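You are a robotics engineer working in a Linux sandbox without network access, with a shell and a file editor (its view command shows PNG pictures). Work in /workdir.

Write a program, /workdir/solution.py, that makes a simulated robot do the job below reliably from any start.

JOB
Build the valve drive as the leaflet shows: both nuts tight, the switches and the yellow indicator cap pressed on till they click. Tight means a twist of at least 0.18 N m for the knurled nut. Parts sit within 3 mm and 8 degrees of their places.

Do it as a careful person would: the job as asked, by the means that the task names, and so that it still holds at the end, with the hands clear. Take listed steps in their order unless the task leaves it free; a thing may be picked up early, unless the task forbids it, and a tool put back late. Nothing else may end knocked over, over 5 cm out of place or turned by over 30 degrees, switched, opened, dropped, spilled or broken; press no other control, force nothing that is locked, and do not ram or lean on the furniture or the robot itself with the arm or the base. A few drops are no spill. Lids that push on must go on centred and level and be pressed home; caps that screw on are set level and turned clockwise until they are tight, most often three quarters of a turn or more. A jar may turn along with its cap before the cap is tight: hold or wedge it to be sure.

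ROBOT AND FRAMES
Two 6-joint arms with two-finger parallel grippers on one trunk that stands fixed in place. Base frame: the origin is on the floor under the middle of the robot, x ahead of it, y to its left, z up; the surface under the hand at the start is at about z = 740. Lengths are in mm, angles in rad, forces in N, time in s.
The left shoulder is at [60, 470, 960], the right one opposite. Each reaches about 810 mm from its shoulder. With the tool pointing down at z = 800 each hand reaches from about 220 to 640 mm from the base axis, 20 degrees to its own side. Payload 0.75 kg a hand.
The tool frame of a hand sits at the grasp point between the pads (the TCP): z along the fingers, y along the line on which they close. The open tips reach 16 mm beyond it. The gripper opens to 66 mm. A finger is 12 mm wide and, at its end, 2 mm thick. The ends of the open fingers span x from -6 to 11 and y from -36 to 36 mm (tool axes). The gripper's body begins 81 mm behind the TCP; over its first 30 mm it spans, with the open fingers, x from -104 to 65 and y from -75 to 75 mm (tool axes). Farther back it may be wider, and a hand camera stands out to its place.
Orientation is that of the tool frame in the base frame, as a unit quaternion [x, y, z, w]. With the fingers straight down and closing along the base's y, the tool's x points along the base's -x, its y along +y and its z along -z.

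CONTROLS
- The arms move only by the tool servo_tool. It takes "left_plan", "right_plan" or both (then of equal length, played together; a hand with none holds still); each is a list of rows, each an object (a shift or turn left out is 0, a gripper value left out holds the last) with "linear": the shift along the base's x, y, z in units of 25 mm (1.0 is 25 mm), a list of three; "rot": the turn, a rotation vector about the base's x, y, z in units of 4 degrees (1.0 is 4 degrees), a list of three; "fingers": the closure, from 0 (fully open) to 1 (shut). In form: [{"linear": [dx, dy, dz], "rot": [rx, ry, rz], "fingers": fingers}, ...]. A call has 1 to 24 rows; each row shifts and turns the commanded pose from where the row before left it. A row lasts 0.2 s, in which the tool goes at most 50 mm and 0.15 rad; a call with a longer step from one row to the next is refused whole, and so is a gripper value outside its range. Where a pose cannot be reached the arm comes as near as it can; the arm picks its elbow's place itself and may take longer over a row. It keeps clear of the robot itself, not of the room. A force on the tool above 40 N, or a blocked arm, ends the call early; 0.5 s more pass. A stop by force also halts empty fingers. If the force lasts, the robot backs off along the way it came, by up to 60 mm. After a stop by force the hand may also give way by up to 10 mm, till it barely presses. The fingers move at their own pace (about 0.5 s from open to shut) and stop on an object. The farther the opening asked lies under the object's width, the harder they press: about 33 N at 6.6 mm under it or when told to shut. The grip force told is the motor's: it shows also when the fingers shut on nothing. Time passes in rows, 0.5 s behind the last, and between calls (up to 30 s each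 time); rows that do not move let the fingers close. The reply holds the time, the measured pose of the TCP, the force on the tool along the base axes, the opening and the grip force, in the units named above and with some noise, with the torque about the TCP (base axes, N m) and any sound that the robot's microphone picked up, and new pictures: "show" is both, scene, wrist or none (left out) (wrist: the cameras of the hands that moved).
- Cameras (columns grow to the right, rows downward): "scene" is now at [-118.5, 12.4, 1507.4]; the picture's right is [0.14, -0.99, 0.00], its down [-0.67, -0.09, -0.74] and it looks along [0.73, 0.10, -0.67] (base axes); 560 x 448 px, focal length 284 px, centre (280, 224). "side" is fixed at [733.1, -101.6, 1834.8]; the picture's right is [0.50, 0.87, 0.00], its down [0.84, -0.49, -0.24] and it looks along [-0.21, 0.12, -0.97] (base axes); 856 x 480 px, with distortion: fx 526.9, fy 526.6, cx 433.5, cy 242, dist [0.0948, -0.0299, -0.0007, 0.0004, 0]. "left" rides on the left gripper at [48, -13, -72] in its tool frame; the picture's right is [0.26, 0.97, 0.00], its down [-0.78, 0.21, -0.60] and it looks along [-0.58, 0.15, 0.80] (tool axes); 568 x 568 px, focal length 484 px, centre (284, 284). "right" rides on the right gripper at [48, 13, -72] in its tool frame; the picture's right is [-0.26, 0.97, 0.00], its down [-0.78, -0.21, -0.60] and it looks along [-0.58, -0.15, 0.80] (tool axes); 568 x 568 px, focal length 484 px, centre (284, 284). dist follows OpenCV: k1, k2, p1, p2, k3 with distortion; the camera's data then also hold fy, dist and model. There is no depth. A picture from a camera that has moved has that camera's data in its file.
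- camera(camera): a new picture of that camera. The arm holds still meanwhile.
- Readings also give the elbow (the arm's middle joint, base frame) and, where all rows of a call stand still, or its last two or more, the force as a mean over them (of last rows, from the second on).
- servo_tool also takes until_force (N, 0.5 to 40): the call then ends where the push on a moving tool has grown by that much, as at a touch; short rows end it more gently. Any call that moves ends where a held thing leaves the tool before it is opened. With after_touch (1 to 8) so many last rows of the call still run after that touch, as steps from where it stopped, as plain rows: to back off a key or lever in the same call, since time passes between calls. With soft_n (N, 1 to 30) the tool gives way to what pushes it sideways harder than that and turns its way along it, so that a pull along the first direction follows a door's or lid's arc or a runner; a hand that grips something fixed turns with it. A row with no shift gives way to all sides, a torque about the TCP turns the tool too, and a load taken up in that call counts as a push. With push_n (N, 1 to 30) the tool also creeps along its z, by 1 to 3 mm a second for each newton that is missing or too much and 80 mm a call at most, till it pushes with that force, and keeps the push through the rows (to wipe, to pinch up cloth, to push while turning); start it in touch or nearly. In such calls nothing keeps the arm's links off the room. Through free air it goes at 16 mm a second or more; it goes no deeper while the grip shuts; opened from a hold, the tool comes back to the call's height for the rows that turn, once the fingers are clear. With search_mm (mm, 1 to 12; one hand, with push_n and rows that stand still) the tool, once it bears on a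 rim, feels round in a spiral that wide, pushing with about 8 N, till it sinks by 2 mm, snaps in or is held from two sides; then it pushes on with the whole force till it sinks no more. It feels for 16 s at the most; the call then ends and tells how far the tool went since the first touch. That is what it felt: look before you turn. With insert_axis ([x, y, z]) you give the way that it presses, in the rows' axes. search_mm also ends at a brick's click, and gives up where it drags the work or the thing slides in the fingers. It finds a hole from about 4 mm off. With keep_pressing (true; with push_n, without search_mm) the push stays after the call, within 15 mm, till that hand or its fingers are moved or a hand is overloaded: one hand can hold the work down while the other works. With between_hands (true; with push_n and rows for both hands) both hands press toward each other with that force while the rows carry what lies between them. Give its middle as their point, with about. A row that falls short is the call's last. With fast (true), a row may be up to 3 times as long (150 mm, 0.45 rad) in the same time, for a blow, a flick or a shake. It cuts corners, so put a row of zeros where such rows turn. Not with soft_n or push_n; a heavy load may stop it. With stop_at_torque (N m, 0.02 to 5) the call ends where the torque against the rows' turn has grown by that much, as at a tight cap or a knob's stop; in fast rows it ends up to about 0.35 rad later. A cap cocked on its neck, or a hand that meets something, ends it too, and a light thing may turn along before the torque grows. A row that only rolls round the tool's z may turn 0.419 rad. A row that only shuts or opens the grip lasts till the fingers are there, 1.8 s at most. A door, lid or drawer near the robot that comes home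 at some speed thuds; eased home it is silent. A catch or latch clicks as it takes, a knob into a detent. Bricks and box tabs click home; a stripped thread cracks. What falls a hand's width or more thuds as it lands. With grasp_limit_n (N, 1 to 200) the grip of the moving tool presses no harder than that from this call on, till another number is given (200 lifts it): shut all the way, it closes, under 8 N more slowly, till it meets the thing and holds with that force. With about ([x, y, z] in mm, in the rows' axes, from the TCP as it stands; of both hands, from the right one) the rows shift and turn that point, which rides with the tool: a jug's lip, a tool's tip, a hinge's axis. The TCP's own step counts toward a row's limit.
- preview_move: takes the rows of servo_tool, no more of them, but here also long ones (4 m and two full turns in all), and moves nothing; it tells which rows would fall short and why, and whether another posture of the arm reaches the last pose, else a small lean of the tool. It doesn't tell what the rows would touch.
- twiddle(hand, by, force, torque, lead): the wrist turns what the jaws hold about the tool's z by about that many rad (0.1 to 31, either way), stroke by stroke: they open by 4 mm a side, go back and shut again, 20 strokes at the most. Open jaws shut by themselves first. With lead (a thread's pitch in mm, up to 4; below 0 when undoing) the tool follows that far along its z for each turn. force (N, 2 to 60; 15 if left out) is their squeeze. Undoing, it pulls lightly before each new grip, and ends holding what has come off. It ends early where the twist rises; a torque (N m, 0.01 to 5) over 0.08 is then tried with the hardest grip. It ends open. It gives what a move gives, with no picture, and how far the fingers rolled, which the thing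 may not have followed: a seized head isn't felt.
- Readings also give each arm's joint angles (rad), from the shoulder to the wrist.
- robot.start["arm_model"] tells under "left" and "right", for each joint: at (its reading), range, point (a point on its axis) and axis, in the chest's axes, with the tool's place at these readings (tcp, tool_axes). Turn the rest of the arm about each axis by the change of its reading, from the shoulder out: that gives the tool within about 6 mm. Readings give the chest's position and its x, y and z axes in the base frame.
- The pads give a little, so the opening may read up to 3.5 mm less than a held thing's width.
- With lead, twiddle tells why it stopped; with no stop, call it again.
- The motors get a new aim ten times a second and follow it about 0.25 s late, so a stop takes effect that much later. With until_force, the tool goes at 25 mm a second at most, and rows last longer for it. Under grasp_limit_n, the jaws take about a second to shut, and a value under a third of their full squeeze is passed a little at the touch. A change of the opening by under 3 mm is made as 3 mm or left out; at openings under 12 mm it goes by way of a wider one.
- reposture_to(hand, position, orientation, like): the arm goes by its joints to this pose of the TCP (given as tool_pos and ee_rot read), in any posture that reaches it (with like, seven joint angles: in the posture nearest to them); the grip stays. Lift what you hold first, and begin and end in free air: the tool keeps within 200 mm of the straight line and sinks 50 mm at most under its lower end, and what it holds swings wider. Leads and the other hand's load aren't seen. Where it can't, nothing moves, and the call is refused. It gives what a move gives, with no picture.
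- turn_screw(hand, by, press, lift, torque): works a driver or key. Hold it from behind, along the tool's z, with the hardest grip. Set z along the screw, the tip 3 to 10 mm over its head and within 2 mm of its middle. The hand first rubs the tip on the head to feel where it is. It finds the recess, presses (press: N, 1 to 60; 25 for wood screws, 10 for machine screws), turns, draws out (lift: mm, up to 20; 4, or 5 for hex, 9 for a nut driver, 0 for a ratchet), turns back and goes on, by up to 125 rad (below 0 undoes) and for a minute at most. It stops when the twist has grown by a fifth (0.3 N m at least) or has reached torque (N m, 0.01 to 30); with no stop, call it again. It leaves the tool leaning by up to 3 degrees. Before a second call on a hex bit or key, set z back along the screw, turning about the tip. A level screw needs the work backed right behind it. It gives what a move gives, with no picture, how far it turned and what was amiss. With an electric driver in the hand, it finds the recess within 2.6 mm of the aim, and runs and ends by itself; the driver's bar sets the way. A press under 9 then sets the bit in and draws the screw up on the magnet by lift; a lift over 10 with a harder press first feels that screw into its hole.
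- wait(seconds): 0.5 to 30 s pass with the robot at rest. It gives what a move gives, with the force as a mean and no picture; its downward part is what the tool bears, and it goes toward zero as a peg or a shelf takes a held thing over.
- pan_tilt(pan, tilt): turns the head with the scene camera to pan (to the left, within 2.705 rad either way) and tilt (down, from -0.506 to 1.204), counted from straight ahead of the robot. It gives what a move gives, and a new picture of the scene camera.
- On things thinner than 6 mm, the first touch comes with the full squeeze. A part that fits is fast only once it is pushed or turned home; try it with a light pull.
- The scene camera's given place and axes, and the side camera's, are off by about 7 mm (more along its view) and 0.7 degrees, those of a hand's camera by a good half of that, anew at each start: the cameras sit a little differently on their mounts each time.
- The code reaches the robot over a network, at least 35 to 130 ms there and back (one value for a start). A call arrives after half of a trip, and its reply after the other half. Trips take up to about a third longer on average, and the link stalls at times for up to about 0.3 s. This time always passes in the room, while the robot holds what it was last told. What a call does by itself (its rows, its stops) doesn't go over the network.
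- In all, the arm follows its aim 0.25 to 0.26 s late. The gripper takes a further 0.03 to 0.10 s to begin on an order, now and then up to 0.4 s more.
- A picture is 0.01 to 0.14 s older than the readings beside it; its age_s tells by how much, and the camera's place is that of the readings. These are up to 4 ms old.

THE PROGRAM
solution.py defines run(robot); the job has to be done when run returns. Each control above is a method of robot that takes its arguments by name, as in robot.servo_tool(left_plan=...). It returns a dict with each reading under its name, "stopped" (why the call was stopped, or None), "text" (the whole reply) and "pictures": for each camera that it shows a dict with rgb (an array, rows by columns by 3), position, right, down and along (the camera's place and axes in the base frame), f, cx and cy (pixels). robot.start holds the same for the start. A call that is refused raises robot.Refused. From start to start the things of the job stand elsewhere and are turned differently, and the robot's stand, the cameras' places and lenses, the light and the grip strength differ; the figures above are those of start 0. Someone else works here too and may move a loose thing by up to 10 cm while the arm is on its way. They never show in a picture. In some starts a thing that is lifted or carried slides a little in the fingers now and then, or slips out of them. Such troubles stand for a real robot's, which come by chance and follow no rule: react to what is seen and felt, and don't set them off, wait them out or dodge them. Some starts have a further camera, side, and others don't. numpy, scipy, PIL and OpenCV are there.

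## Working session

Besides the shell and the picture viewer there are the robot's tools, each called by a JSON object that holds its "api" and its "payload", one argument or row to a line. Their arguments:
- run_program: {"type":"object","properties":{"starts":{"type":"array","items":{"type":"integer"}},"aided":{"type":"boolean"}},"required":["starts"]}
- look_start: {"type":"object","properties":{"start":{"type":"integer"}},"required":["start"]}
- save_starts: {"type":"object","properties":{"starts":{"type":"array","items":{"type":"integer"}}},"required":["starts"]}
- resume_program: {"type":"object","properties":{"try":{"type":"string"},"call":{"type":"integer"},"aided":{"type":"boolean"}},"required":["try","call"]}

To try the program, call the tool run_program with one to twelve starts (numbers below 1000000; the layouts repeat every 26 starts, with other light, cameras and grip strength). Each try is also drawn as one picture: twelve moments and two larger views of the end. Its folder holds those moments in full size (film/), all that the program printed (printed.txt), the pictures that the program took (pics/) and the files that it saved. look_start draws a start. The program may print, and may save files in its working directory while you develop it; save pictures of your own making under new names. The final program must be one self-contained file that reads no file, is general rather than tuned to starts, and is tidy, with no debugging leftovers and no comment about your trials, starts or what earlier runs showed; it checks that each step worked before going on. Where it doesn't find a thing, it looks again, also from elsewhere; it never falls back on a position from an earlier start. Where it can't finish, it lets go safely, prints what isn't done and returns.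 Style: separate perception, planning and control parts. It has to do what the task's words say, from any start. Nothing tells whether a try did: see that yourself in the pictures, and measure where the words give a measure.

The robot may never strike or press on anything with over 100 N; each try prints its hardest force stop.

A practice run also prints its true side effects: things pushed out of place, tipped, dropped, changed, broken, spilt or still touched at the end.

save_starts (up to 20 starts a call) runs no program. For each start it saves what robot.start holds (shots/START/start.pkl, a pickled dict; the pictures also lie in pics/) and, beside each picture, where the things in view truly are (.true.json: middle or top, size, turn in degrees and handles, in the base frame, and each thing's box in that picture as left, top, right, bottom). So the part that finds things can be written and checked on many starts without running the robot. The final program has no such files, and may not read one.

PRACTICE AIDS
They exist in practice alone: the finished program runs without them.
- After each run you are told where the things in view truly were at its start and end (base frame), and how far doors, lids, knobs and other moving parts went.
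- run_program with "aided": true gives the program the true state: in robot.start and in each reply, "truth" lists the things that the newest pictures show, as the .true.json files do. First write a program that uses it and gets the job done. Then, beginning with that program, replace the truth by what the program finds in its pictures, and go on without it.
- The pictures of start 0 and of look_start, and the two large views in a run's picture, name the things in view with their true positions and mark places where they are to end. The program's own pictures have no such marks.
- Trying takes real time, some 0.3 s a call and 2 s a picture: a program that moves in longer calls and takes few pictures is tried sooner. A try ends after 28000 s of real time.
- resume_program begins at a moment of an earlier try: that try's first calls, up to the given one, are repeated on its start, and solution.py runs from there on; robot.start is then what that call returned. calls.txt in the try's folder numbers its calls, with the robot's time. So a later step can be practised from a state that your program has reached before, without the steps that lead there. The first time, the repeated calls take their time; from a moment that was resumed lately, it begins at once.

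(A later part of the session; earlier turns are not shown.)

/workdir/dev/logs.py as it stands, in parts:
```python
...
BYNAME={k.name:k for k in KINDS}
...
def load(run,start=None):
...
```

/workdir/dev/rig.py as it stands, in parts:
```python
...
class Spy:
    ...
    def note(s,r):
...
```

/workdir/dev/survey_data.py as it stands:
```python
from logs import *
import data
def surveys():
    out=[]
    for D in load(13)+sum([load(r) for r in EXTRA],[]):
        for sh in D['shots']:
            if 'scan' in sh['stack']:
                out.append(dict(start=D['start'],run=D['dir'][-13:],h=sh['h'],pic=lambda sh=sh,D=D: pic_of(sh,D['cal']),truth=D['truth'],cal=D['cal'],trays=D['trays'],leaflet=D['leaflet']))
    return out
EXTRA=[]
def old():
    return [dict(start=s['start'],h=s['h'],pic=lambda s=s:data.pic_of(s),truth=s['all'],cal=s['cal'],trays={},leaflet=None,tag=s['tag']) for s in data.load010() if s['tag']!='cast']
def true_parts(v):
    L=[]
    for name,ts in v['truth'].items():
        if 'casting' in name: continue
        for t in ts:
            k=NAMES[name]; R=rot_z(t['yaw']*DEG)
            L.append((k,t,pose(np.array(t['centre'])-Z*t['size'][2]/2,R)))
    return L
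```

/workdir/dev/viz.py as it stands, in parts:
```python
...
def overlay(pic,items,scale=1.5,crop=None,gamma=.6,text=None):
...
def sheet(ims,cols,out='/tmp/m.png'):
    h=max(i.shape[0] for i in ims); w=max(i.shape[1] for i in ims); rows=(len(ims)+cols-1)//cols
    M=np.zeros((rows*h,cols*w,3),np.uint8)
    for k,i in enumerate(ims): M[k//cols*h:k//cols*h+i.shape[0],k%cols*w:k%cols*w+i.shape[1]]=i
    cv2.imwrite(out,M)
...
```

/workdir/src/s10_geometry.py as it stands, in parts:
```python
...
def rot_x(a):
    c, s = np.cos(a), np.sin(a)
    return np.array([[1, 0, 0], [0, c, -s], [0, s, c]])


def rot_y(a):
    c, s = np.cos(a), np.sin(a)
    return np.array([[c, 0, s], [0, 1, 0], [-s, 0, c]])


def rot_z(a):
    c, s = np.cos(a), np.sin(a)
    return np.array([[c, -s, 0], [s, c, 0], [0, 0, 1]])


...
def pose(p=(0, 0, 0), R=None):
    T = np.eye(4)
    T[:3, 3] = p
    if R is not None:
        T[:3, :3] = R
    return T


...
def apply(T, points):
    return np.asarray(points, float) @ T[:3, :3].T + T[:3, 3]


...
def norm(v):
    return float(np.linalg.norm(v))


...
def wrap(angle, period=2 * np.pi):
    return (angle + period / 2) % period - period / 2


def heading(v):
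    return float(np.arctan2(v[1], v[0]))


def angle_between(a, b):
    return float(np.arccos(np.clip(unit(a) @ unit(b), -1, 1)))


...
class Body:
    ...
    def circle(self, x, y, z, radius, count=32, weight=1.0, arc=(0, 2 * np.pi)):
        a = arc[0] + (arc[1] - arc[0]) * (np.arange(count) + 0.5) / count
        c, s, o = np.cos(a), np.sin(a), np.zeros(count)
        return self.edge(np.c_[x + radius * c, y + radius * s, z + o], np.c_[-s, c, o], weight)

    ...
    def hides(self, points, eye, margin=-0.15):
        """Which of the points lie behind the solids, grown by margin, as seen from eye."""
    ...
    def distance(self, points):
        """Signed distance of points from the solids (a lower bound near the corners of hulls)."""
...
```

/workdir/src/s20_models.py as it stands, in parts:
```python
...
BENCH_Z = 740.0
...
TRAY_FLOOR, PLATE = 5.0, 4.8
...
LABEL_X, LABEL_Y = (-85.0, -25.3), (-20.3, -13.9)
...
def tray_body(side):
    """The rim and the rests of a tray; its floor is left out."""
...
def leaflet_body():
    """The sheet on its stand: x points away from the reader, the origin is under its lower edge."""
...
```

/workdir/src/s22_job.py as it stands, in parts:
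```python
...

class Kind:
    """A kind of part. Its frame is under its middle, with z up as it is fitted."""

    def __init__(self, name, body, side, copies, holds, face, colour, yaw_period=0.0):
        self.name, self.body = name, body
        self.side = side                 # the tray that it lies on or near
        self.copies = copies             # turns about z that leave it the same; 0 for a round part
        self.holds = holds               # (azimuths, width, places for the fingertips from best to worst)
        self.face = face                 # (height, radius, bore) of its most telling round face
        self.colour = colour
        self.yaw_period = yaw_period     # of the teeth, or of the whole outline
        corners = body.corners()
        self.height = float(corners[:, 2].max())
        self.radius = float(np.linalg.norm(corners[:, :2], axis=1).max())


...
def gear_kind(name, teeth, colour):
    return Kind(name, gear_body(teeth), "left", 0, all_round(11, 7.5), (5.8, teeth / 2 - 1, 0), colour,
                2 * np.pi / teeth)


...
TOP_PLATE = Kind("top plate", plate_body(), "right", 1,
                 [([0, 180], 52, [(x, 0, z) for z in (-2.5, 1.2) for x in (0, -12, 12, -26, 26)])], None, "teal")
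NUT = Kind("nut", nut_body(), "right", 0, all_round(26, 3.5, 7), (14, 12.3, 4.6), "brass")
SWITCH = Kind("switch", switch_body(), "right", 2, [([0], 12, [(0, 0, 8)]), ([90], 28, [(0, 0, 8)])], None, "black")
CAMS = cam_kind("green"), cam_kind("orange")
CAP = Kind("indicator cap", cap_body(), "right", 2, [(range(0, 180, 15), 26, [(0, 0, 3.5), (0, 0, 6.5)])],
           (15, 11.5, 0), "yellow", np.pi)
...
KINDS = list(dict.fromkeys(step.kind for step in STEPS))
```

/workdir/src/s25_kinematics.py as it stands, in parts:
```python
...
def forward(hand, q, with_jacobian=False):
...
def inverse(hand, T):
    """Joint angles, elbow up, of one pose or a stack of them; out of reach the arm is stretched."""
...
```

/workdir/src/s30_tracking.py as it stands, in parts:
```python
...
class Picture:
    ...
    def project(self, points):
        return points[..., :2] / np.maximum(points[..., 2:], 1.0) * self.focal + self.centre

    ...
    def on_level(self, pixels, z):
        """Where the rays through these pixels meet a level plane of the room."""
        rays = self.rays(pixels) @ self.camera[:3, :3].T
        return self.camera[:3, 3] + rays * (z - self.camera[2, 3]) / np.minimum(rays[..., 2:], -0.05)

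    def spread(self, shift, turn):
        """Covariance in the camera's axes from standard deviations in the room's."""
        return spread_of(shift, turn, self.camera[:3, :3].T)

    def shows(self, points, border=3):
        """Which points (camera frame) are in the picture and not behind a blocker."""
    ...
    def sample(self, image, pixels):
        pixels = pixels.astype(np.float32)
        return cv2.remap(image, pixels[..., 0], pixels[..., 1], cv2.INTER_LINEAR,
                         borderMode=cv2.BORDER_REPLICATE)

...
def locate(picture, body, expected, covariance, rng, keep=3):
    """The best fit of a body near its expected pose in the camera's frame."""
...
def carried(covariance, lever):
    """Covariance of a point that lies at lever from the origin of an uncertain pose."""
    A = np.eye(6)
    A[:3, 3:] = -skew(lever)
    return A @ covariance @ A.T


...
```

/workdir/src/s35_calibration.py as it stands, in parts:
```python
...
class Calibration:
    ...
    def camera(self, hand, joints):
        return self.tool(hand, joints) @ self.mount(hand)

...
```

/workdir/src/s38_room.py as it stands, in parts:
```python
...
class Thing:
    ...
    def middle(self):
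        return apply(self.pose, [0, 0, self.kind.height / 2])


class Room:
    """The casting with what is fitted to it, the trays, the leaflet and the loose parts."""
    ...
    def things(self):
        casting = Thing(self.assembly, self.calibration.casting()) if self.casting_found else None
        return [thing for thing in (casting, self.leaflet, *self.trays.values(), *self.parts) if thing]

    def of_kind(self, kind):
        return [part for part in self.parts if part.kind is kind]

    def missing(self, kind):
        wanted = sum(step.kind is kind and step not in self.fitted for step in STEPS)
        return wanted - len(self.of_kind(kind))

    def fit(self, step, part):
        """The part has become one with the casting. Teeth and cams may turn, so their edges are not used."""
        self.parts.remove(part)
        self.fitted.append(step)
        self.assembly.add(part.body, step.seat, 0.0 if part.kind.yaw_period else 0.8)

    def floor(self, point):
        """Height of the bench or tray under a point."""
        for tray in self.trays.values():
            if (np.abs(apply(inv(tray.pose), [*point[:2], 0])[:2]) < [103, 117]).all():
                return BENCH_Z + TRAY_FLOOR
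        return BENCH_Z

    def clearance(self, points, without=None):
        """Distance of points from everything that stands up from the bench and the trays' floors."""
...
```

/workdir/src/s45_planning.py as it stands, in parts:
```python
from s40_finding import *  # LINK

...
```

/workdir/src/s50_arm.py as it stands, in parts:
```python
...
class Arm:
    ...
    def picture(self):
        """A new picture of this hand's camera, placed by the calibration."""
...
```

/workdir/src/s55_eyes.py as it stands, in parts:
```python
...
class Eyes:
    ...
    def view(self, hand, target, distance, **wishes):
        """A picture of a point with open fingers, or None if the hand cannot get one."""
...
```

```bash
cd /workdir && cat > src/s42_spotting.py <<'E'
from s40_finding import *  # LINK

# =====================================================================================
# Perception: finding the loose parts by colour and outline
# =====================================================================================

# Hue and its tolerance (degrees), and the ranges of saturation and log brightness, against the bench's grey.
COLOURS = {"brass": (74, 5, (0.42, 0.74), (-1.2, 0.8)), "yellow": (81, 5, (0.64, 1.5), (-1.2, 0.8)),
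           "orange": (54, 9, (0.36, 1.3), (-1.3, 0.8)), "red": (28, 10, (0.45, 1.4), (-1.5, 0.5)),
           "green": (174, 12, (0.27, 0.9), (-1.6, 0.5)), "teal": (209, 11, (0.14, 0.9), (-1.4, 0.4)),
           "beige": (73, 22, (0.07, 0.22), (-0.6, 0.8)), "white": (0, 400, (-1, 0.07), (-0.3, 0.9)),
           "black": (0, 400, (-1, 0.1), (-3.0, -0.55))}
MAP_PITCH = 1.5          # mm per pixel of a rectified map
SWITCH_LIES = ([pose()] + [pose([0, 8, 5.7], rot_x(np.pi / 2)), pose([0, -8, 5.7], rot_x(-np.pi / 2))]
               + [pose(R=rot_z(turn)) @ pose([-8, 0, 13.75], rot_y(np.pi / 2)) for turn in (0, np.pi)])


def bench_grey(picture):
    colours = picture.colour[::4, ::4].reshape(-1, 3)
    colours = colours[(np.abs(colours[:, 1:]) < 0.14).all(1)]
    return np.median(colours[colours[:, 0] > np.percentile(colours[:, 0], 90) - 0.4], 0)


def likeness(colours, name):
    """How well colours, taken against the bench's grey, match a named one (0 to 1)."""
    hue, tolerance, saturations, brightnesses = COLOURS[name]

    def within(value, bounds, soft):
        return np.clip(np.minimum(value - bounds[0], bounds[1] - value) / soft + 0.5, 0, 1)
    off = wrap(np.arctan2(colours[..., 2], colours[..., 1]) / DEG - hue, 360)
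    return (within(off, (-tolerance, tolerance), 4) * within(colours[..., 0], brightnesses, 0.2)
            * within(np.hypot(colours[..., 1], colours[..., 2]), saturations, 0.06)).astype(np.float32)


def colour_match(picture, kind, T):
    """How well the kind's coloured marks show at pose T (camera frame), going by the worst one in view."""
    matches = []
    for name, points in kind.marks:
        points = points[~kind.body.hides(points, inv(T)[:3, 3], -0.4)]
        seen = apply(T, points)
        seen = seen[picture.shows(seen)]
        if len(seen) >= 3:
            colours = picture.sample(picture.colour, picture.project(seen)[None])[0] - picture.grey
            matches.append(float(likeness(colours, name).mean()))
    return min(matches, default=0.5)


def fit_part(picture, kind, expected, covariance, rng, keep=2):
    """A part's fit near its expected pose (camera frame); the agreement also reflects its colours."""
    fit = locate(picture, kind.body, expected, covariance, rng, keep)
    fit.agreement *= min(1.0, 0.25 + 1.25 * colour_match(picture, kind, fit.pose))
    return fit


class LevelMap:
    """The picture laid out flat on a level plane of the room."""

    def __init__(self, picture, z):
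        self.picture, self.z = picture, z
        corners = picture.on_level([(u, v) for u in (0, picture.width) for v in (0, picture.height)], z)[:, :2]
        below = picture.camera[:2, 3]
        self.low, high = np.maximum(corners.min(0), below - 450), np.minimum(corners.max(0), below + 450)
        xs, ys = (np.arange(a, b, MAP_PITCH) for a, b in zip(self.low, high))
        grid = np.stack(np.broadcast_arrays(xs[None], ys[:, None], z), -1)
        self.pixels = picture.project(apply(inv(picture.camera), grid)).astype(np.float32)

    def of(self, image):
        return cv2.remap(image, self.pixels[..., 0], self.pixels[..., 1], cv2.INTER_LINEAR)

    def point(self, column_row):
        return np.r_[self.low + MAP_PITCH * np.asarray(column_row, float), self.z]

    @staticmethod
    def ring_mean(image, inner, outer):
        span = np.arange(-int(outer / MAP_PITCH) - 1, int(outer / MAP_PITCH) + 2) * MAP_PITCH
        radius = np.hypot(span, span[:, None])
        kernel = ((radius >= inner) & (radius <= outer)).astype(np.float32)
        return cv2.filter2D(image, -1, kernel / kernel.sum(), borderType=cv2.BORDER_CONSTANT)


def open_bench(picture, room):
    """Mask of the pixels that show neither the fingers, the casting, the leaflet nor the far room."""
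    coarse = np.stack(np.meshgrid(np.arange(2, picture.width, 4), np.arange(2, picture.height, 4)), -1)
    points = picture.on_level(coarse.reshape(-1, 2), BENCH_Z + 1)
    free = picture.shows(apply(inv(picture.camera), points), 0) & (np.abs(points[:, 0] - 530) < 330)
    for thing in room.things():
        if thing.kind is None and thing not in room.trays.values():
            back = inv(thing.pose)
            free[free] = ~thing.body.hides(apply(back, points[free]), apply(back, picture.camera[:3, 3]), 2)
    return cv2.resize(free.reshape(coarse.shape[:2]).astype(np.float32), (picture.width, picture.height))


def face_centres(picture, kind, alike, count):
    """Points of the room at which the kind's round face stands out most."""
    height, radius, bore = kind.face
    flat = LevelMap(picture, BENCH_Z + 3 + height)
    slope = np.sqrt((picture.slope_u ** 2 + picture.slope_v ** 2).sum(-1))
    edges, alike = flat.of(slope / (slope + 1.5 * EDGE_CONTRAST)), flat.of(alike)
    merit = flat.ring_mean(alike, bore, radius)
    if kind.colour == "white":
        merit *= 1.5 * (flat.ring_mean(edges, radius, radius + 2) - flat.ring_mean(edges, radius + 5, radius + 8)
                        + flat.ring_mean(edges, 2, 7) / 2)
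    else:
        merit -= 0.7 * flat.ring_mean(alike, kind.radius + 2, kind.radius + 6)
    if bore > 4:
        merit -= 0.25 * flat.ring_mean(alike, 0, bore - 2)
    for _ in range(count):
        _, best, _, at = cv2.minMaxLoc(merit)
        if best < 0.3:
            break
        cv2.circle(merit, at, int(1.3 * radius / MAP_PITCH), 0, -1)
        yield flat.point(at)


def weights_round(picture, image, centre, radii):
    """Angles round a point of the room, and the image's mean along each over these radii."""
    angles = np.arange(72) * 5 * DEG
    points = centre + np.asarray(radii)[:, None, None] * np.c_[np.cos(angles), np.sin(angles), 0 * angles]
    return angles, picture.sample(image, picture.project(apply(inv(picture.camera), points))).mean(0)


def plate_guesses(picture, alike):
    flat = LevelMap(picture, BENCH_Z + 18)
    label = cv2.morphologyEx((flat.of(alike) > 0.4).astype(np.uint8), cv2.MORPH_CLOSE, np.ones((5, 5)))
    for outline in cv2.findContours(label, cv2.RETR_EXTERNAL, cv2.CHAIN_APPROX_NONE)[0]:
        centre, sides, angle = cv2.minAreaRect(outline)
        if 38 < max(sides) * MAP_PITCH < 75 and 3 < min(sides) * MAP_PITCH < 12:
            yaw = (angle + 90 * (sides[1] > sides[0])) * DEG
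            yield [pose(flat.point(centre), rot_z(yaw + turn)) @ pose([-np.mean(LABEL_X), -np.mean(LABEL_Y), -PLATE])
                   for turn in (0, np.pi)]


def guesses(picture, room, kind, alike):
    """For each likely place of a part of this kind, the poses in which it may be lying there."""
    if kind is TOP_PLATE:
        yield from plate_guesses(picture, alike)
        return
    for centre in face_centres(picture, kind, alike, 4):
        centre = picture.on_level(picture.project(apply(inv(picture.camera), centre)), room.floor(centre) + kind.face[0])
        lies, yaw = [pose()], 0.0
        if kind in CAMS:
            angles, weights = weights_round(picture, alike, centre, (12.5, 13.5, 14.5))
            yaw = np.angle(weights ** 2 @ np.exp(1j * angles)) + np.pi / 2
        elif kind is CAP:
            angles, weights = weights_round(picture, alike, centre, (4, 6, 8))
            yaw = np.angle((1 - weights) @ np.exp(2j * angles)) / 2
        elif kind is SWITCH:
            angles, weights = weights_round(picture, alike, centre, (9, 11, 13, 15))
            lies, yaw = SWITCH_LIES, np.angle(weights @ np.exp(2j * angles)) / 2
        yield [pose(centre - kind.face[0] * Z, rot_z(yaw)) @ lie for lie in lies]


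def resting_spread(room, part, shift, turn):
    """Standard deviations of a loose part's pose; one that lies against something may be tilted."""
    kind, T = part.kind, part.pose
    lean = angle_between(T[:3, 2], Z)
    propped = room.clearance(apply(T, part.corners), part).min() < 3 or 3 * DEG < lean < 60 * DEG
    tilt = 5 * DEG if kind is TOP_PLATE else 12 * DEG if propped and kind.height < 20 else 1.2 * DEG
    yaw = turn if kind.copies else max(kind.yaw_period / 2.5, 0.01)
    return [shift, shift, 2.5 + 12 * tilt + 4 * (kind is TOP_PLATE)], [tilt, tilt, yaw]


def refit(picture, room, part, rng, shift=4.0, turn=5 * DEG):
    """Fit a loose part near where it is believed to lie, turning it about its middle."""
    expected = inv(picture.camera) @ part.pose
    lever = -expected[:3, 2] * part.kind.height / 2
    return fit_part(picture, part.kind, expected, carried(picture.spread(*resting_spread(room, part, shift, turn)), lever), rng)


def spot_parts(picture, room, kinds, rng):
    """Add the parts of these kinds that the picture shows to the room, or improve those known already."""
    free, colours = open_bench(picture, room), picture.colour - picture.grey
    for kind in kinds:
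        for poses in guesses(picture, room, kind, likeness(colours, kind.colour) * free):
            shift, turn = (7, 3 * DEG) if kind is TOP_PLATE else (2.5, 12 * DEG)
            trials = [Thing(kind.body, T, kind) for T in poses]
            fit = max((refit(picture, room, trial, rng, shift, turn) for trial in trials), key=lambda fit: fit.agreement)
            whole = picture.shows(apply(fit.pose, trials[0].corners)).mean()
            if fit.agreement > 0.5 and whole > 0.5:
                room.note(Thing(kind.body, picture.camera @ fit.pose, kind, fit.agreement * (0.5 + whole / 2)))
E
python3 - <<'E'
p='/workdir/src/s22_job.py'; s=open(p).read()
s=s.replace('''holds, face, colour, yaw_period=0.0):''','''holds, face, colour, yaw_period=0.0, marks=None):''')
s=s.replace('''        self.yaw_period = yaw_period ''','''        self.marks = marks or [(colour, annulus(*face))]      # (colour, points that show it)
        self.yaw_period = yaw_period ''')
s=s.replace('''class Kind:''','''def annulus(z, radius, bore):
    a = np.arange(36) * 2.4
    r = np.linspace(bore + 0.25 * (radius - bore), radius - 0.2 * (radius - bore), 36)
    return np.c_[r * np.cos(a), r * np.sin(a), np.full(36, z)]


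def lattice(xs, ys, zs):
    return np.array(list(itertools.product(xs, ys, zs)), float)


class Kind:''',1)
s=s.replace('''(5.8, teeth / 2 - 1, 0), colour''','''(5.8, teeth / 2 - 1, 3), colour''')
s=s.replace('''for x in (0, -12, 12, -26, 26)])], None, "teal")''','''for x in (0, -12, 12, -26, 26)])], None, "teal",
                 marks=[("teal", lattice(range(-83, -26, 4), (-19.5, -14.7), [PLATE]))])''')
s=s.replace('''([90], 28, [(0, 0, 8)])], None, "black")''','''([90], 28, [(0, 0, 8)])], (11, 8, 0), "black",
              marks=[("black", np.vstack([lattice((-10, -7, 7, 10), (-5.7, 5.7), (4, 8, 12)),
                                          lattice((-11, -8, 8, 11), (-3, 3), (0, 16.7))])),
                     ("orange", np.vstack([lattice((-2, 0, 2), (-1, 1), [18.8]), lattice((-2, 0, 2), (-2.45, 2.45), [17.9])]))])''')
open(p,'w').write(s)
p='/workdir/src/s38_room.py'; s=open(p).read()
s=s.replace('''    def fit(self, step, part):''','''    def note(self, found):
        """Take in a part that was seen, unless a better sighting claims its place or its kind is complete."""
        rivals = [part for part in self.parts if norm(part.middle - found.middle) < (60 if found.kind is TOP_PLATE else 13)
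                  and (part.kind is TOP_PLATE) == (found.kind is TOP_PLATE)]
        if not rivals and self.missing(found.kind) <= 0:
            rivals = sorted(self.of_kind(found.kind), key=lambda part: part.quality)[:1] or [found]
        if all(part.quality < found.quality for part in rivals):
            self.parts = [part for part in self.parts if part not in rivals] + [found]

    def fit(self, step, part):''')
open(p,'w').write(s)
p='/workdir/src/s45_planning.py'; s=open(p).read()
s=s.replace('from s40_finding','from s42_spotting'); open(p,'w').write(s)
E
cat > tools/spot_test.py <<'E'
import sys; sys.path.insert(0,'/workdir/dev')
from survey_data import *
import survey_data
survey_data.EXTRA+=[int(a) for a in sys.argv[1].split(',') if a]
rng=np.random.default_rng(0); V=surveys(); ims=[]
for run in dict.fromkeys(v['run'] for v in V):
    vs=[v for v in V if v['run']==run]; v=vs[0]
    if len(sys.argv)>2 and str(v['start']) not in sys.argv[2:]: continue
    room=Room(v['cal']); room.casting_found=True; room.trays={k:Thing(tray_body(k),T) for k,T in v['trays'].items()}; room.leaflet=Thing(leaflet_body(),v['leaflet'])
    t0=time.time(); allf=[]; note=room.note
    room.note=lambda f:(allf.append(f),note(f))
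    for v in vs:
        p=v['pic'](); p.grey=bench_grey(p); spot_parts(p,room,[k for k in KINDS if k.side==v['h']],rng)
    out=[]; TP=true_parts(v)
    def near(f): return min((norm(f.middle-t['centre']),i) for i,(k,t,T) in enumerate(TP) if k is f.kind or (k in CAMS and f.kind in CAMS))
    for f in room.parts:
        d,i=near(f); t=TP[i][1]; tilt=angle_between(f.pose[:3,2],Z)/DEG
        out.append('%s %.2f d%d%s%s'%(f.kind.name[:3],f.quality,d,' t%d/%d'%(tilt,t['tilt']) if abs(tilt-t['tilt'])>3 else '',' y%d'%wrap(heading(f.pose[:3,0])/DEG-t['yaw'],360/f.kind.copies) if f.kind.copies and f.kind is not SWITCH else ''))
    print(run,'%.0fs'%(time.time()-t0),'MISSING',[k.name for k in KINDS if room.missing(k)],'FALSE',[(f.kind.name,round(f.quality,2)) for f in allf if near(f)[0]>18],'\n   ',', '.join(out),flush=True)
E
python3 tools/spot_test.py ''
```

```text
ns/013_start0 7s MISSING ['red gear'] FALSE [('switch', np.float64(0.52))] 
    whi 0.99 d4, mot 0.75 d4, sle 0.88 d4, out 0.68 d4, sle 0.88 d4, yel 0.57 d3 t4/0, gre 0.91 d4 y0, nut 0.94 d5 t1/6, swi 0.83 d6, top 0.84 d4 y0, swi 0.83 d4 t93/90, ind 0.98 d4 y0, nut 0.88 d5 t12/0, ora 0.90 d7 t3/0 y-1
ns/013_start1 6s MISSING ['red gear'] FALSE [('switch', np.float64(0.57)), ('switch', np.float64(0.63))] 
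    whi 0.92 d3, out 0.61 d3, yel 0.47 d2, sle 0.87 d2, sle 0.85 d1, mot 0.59 d2, nut 0.87 d2, ind 0.79 d2 y0, ora 0.81 d5 t3/0 y0, nut 0.91 d3 t8/0, swi 0.77 d2, gre 0.81 d2 t23/0 y0, top 0.67 d2 y0, swi 0.63 d147 t98/90
ns/013_start3 7s MISSING [] FALSE [('white gear', np.float64(0.59)), ('switch', np.float64(0.52))] 
    whi 0.97 d1, yel 0.57 d1, red 0.84 d1, out 0.54 d0, sle 0.90 d0, mot 0.62 d1, sle 0.77 d1, nut 0.89 d4 t12/0, nut 0.97 d1 t13/0, swi 0.74 d17 t80/90, swi 0.89 d2, ora 0.88 d2 t7/0 y-1, gre 0.94 d3 y0, ind 0.83 d0 y0, top 0.82 d1 y0
ns/013_start5 5s MISSING [] FALSE [] 
    red 0.58 d7 t3/0, out 0.62 d6, sle 0.90 d6, sle 0.90 d7, mot 0.70 d9, whi 0.95 d7, yel 0.57 d8 t5/0, gre 0.89 d4 y0, nut 0.82 d6 t6/0, nut 0.92 d5 t12/0, ind 0.84 d5 t3/0 y1, top 0.75 d4 y0, ora 0.82 d2 y-1, swi 0.75 d2, swi 0.74 d3 t93/90
ns/013_start6 7s MISSING [] FALSE [] 
    nut 0.85 d5, nut 0.95 d5 t14/0, swi 0.77 d14 t101/90, ora 0.85 d4 y0, top 0.84 d5 y0, ind 0.85 d7 y0, swi 0.79 d7, gre 0.90 d6 y1, red 0.67 d4, sle 0.90 d5, mot 0.75 d6, whi 0.98 d6, yel 0.57 d6, sle 0.89 d6, out 0.51 d5
ns/013_start8 7s MISSING ['switch'] FALSE [('indicator cap', np.float64(0.52))] 
    mot 0.76 d12, whi 0.98 d10, yel 0.95 d10, red 0.82 d11, out 0.72 d12, sle 0.89 d11, sle 0.87 d10, top 0.78 d8 y0, gre 0.90 d8 y-1, nut 0.80 d7, swi 0.84 d8 t101/90, nut 0.82 d8, ora 0.84 d10 t15/0 y0, ind 0.72 d12 t4/0 y23
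```

```bash
cd /workdir && python3 - <<'E'
p='/workdir/src/s42_spotting.py'; s=open(p).read()
s=s.replace('''    propped = room.clearance(apply(T, part.corners), part).min() < 3 or 3 * DEG < lean < 60 * DEG
''','''    rim = apply(T, part.corners)
    props = [thing for thing in room.things() if thing.kind in (None, TOP_PLATE)]
    propped = 3 * DEG < lean < 60 * DEG or any(thing.body.distance(apply(inv(thing.pose), rim)).min() < 2 for thing in props)
''')
open(p,'w').write(s)
E
cat > tools/spot_view.py <<'E'
import sys; sys.path.insert(0,'/workdir/dev')
from survey_data import *
import survey_data, s42_spotting as M
survey_data.EXTRA+=[int(a) for a in sys.argv[1].split(',') if a]
rng=np.random.default_rng(0); V=surveys(); ims=[]
kinds=[BYNAME[n] for n in sys.argv[2].split(',')]; starts=[int(a) for a in sys.argv[3:]]
for v in V:
    if v['start'] not in starts: continue
    room=Room(v['cal']); room.casting_found=True; room.trays={k:Thing(tray_body(k),T) for k,T in v['trays'].items()}; room.leaflet=Thing(leaflet_body(),v['leaflet'])
    p=v['pic'](); p.grey=bench_grey(p); free,colours=open_bench(p,room),p.colour-p.grey
    for kind in kinds:
        if kind.side!=v['h']: continue
        for poses in guesses(p,room,kind,likeness(colours,kind.colour)*free):
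            fit=max((refit(p,room,Thing(kind.body,T,kind),rng,2.5,12*DEG) for T in poses),key=lambda f:f.agreement)
            u=np.clip(p.project(apply(fit.pose,[0,0,kind.height/2])),50,518)
            ims.append(overlay(p,[(kind.body,fit.pose)],scale=2,crop=(u[0]-50,u[1]-50,u[0]+50,u[1]+50),text='%d %s %.2f c%.2f'%(v['start'],kind.name[:3],fit.agreement,colour_match(p,kind,fit.pose))))
sheet(ims[:35],7)
E
python3 tools/spot_view.py '' 'red gear,yellow gear,output wheel,switch' 0 1
```

```text
(no output)
```

View /tmp/m.png

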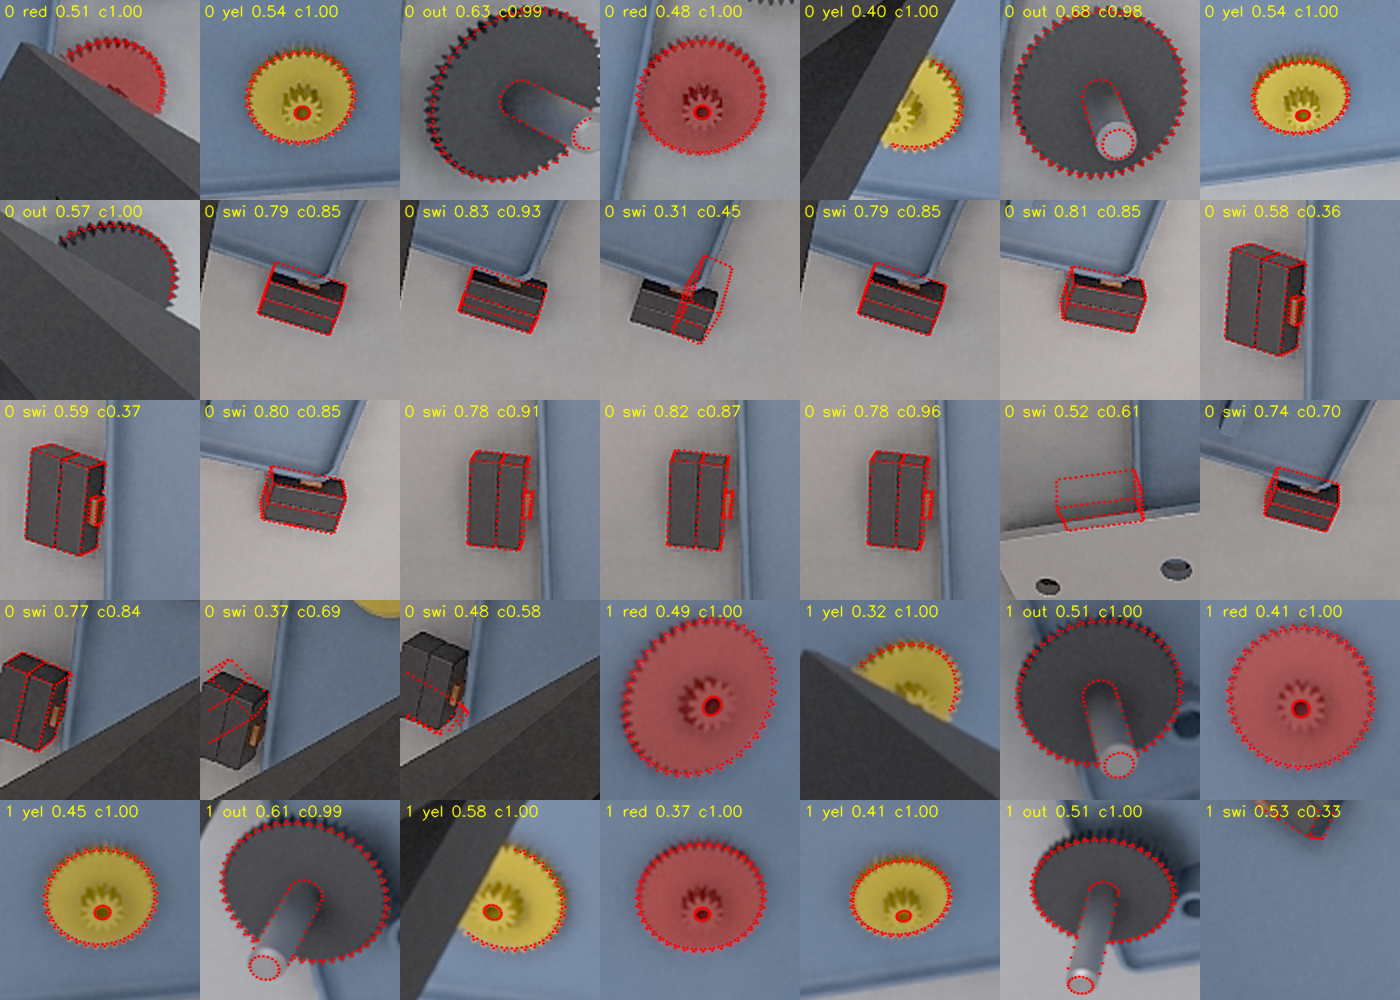

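```bash
cd /workdir && cat > /tmp/a.py <<'E'
import sys; sys.path.insert(0,'/workdir/dev')
from logs import *
np.set_printoptions(precision=3)
A=[];B=[];Q=[]
for D in load(13):
    for c in D['calls'][4:]:
        if c['name']!='servo_tool': continue
        for h in HANDS:
            if h+'_plan' not in c['kw']: continue
            q=np.delete(c['r'][h+'_joint angles'],2); T,J=forward(h,q,True)
            w=np.r_[c['r'][h+'_force'],np.array(c['r'][h+'_wrist_torque'])*1000]
            A.append(J.T@w/1000); B.append(inverse(h,c['cmd'][h])-q); Q.append(q)
A,B,Q=map(np.array,(A,B,Q))
for j in range(6):
    G=np.c_[A[:,j],np.ones(len(A))]
    if j in(1,2): G=np.c_[G,np.sin(Q[:,1]),np.sin(Q[:,1]+Q[:,2])]
    x=np.linalg.lstsq(G,B[:,j],rcond=None)[0]; print(j+1,'K',round(-1/x[0],1),x,'res mrad %.1f'%(1e3*np.std(G@x-B[:,j])),'torque sd %.2f'%A[:,j].std(),'lag sd %.1f'%(1e3*B[:,j].std()))
E
python3 /tmp/a.py; ls runs/005_start0 runs/006_start0; head -30 runs/006_start0/printed.txt | cut -c1-200
```

```text
1 K 427.6 [-0.002 -0.001] res mrad 4.6 torque sd 0.31 lag sd 4.7
2 K -66.2 [ 0.015 -0.126 -0.017  0.106] res mrad 8.1 torque sd 0.83 lag sd 14.4
3 K 316.4 [-0.003  0.005 -0.005 -0.011] res mrad 11.1 torque sd 2.97 lag sd 15.2
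4 K 283.3 [-0.004  0.   ] res mrad 3.9 torque sd 0.11 lag sd 4.0
5 K -594.6 [ 0.002 -0.001] res mrad 8.0 torque sd 2.18 lag sd 8.8
6 K -22.5 [ 0.044 -0.   ] res mrad 5.6 torque sd 0.03 lag sd 5.8
runs/005_start0:
calls.txt
film
film.png
log.pkl
pics
printed.txt
solution.py

runs/006_start0:
calls.txt
film
film.png
pics
printed.txt
solution.py
[-2.6 -4.9 -0.4] [383.2 -63.9 774.6] [-6.2, -8.4, 2.8] None
[-3.5 -4.8 -1.1] [381.6 -58.8 773.9] [-6.3, -7.4, 2.6] None
[-3.3 -5.3 -0.4] [381.  -54.4 774.6] [-6.6, -7.9, 2.0] None
[-3.1 -4.9 -0.7] [380.4 -49.1 774.3] [-6.5, -7.8, 1.4] None
[-2.6 -6.6  0. ] [380.1 -45.8 775. ] [-5.9, -8.4, 2.7] None
[ -1.6 -11.2   0. ] [380.3 -45.5 775. ] [-11.3, -16.3, 8.4] None
[ -0.7 -16.    0. ] [380.4 -45.3 775. ] [-14.9, -23.1, 13.9] None
[  0.2 -20.7  -0.5] [380.6 -45.1 774.5] [-18.4, -29.9, 17.7] None
[  2.9 -25.7   0.3] [382.5 -45.2 775.3] [2.9, 2.9, 0.5] stopped in row 1 (right hand): the force on the tool passed its limit at 40 N (the readings are from after the stop); the commanded pose is now 
```

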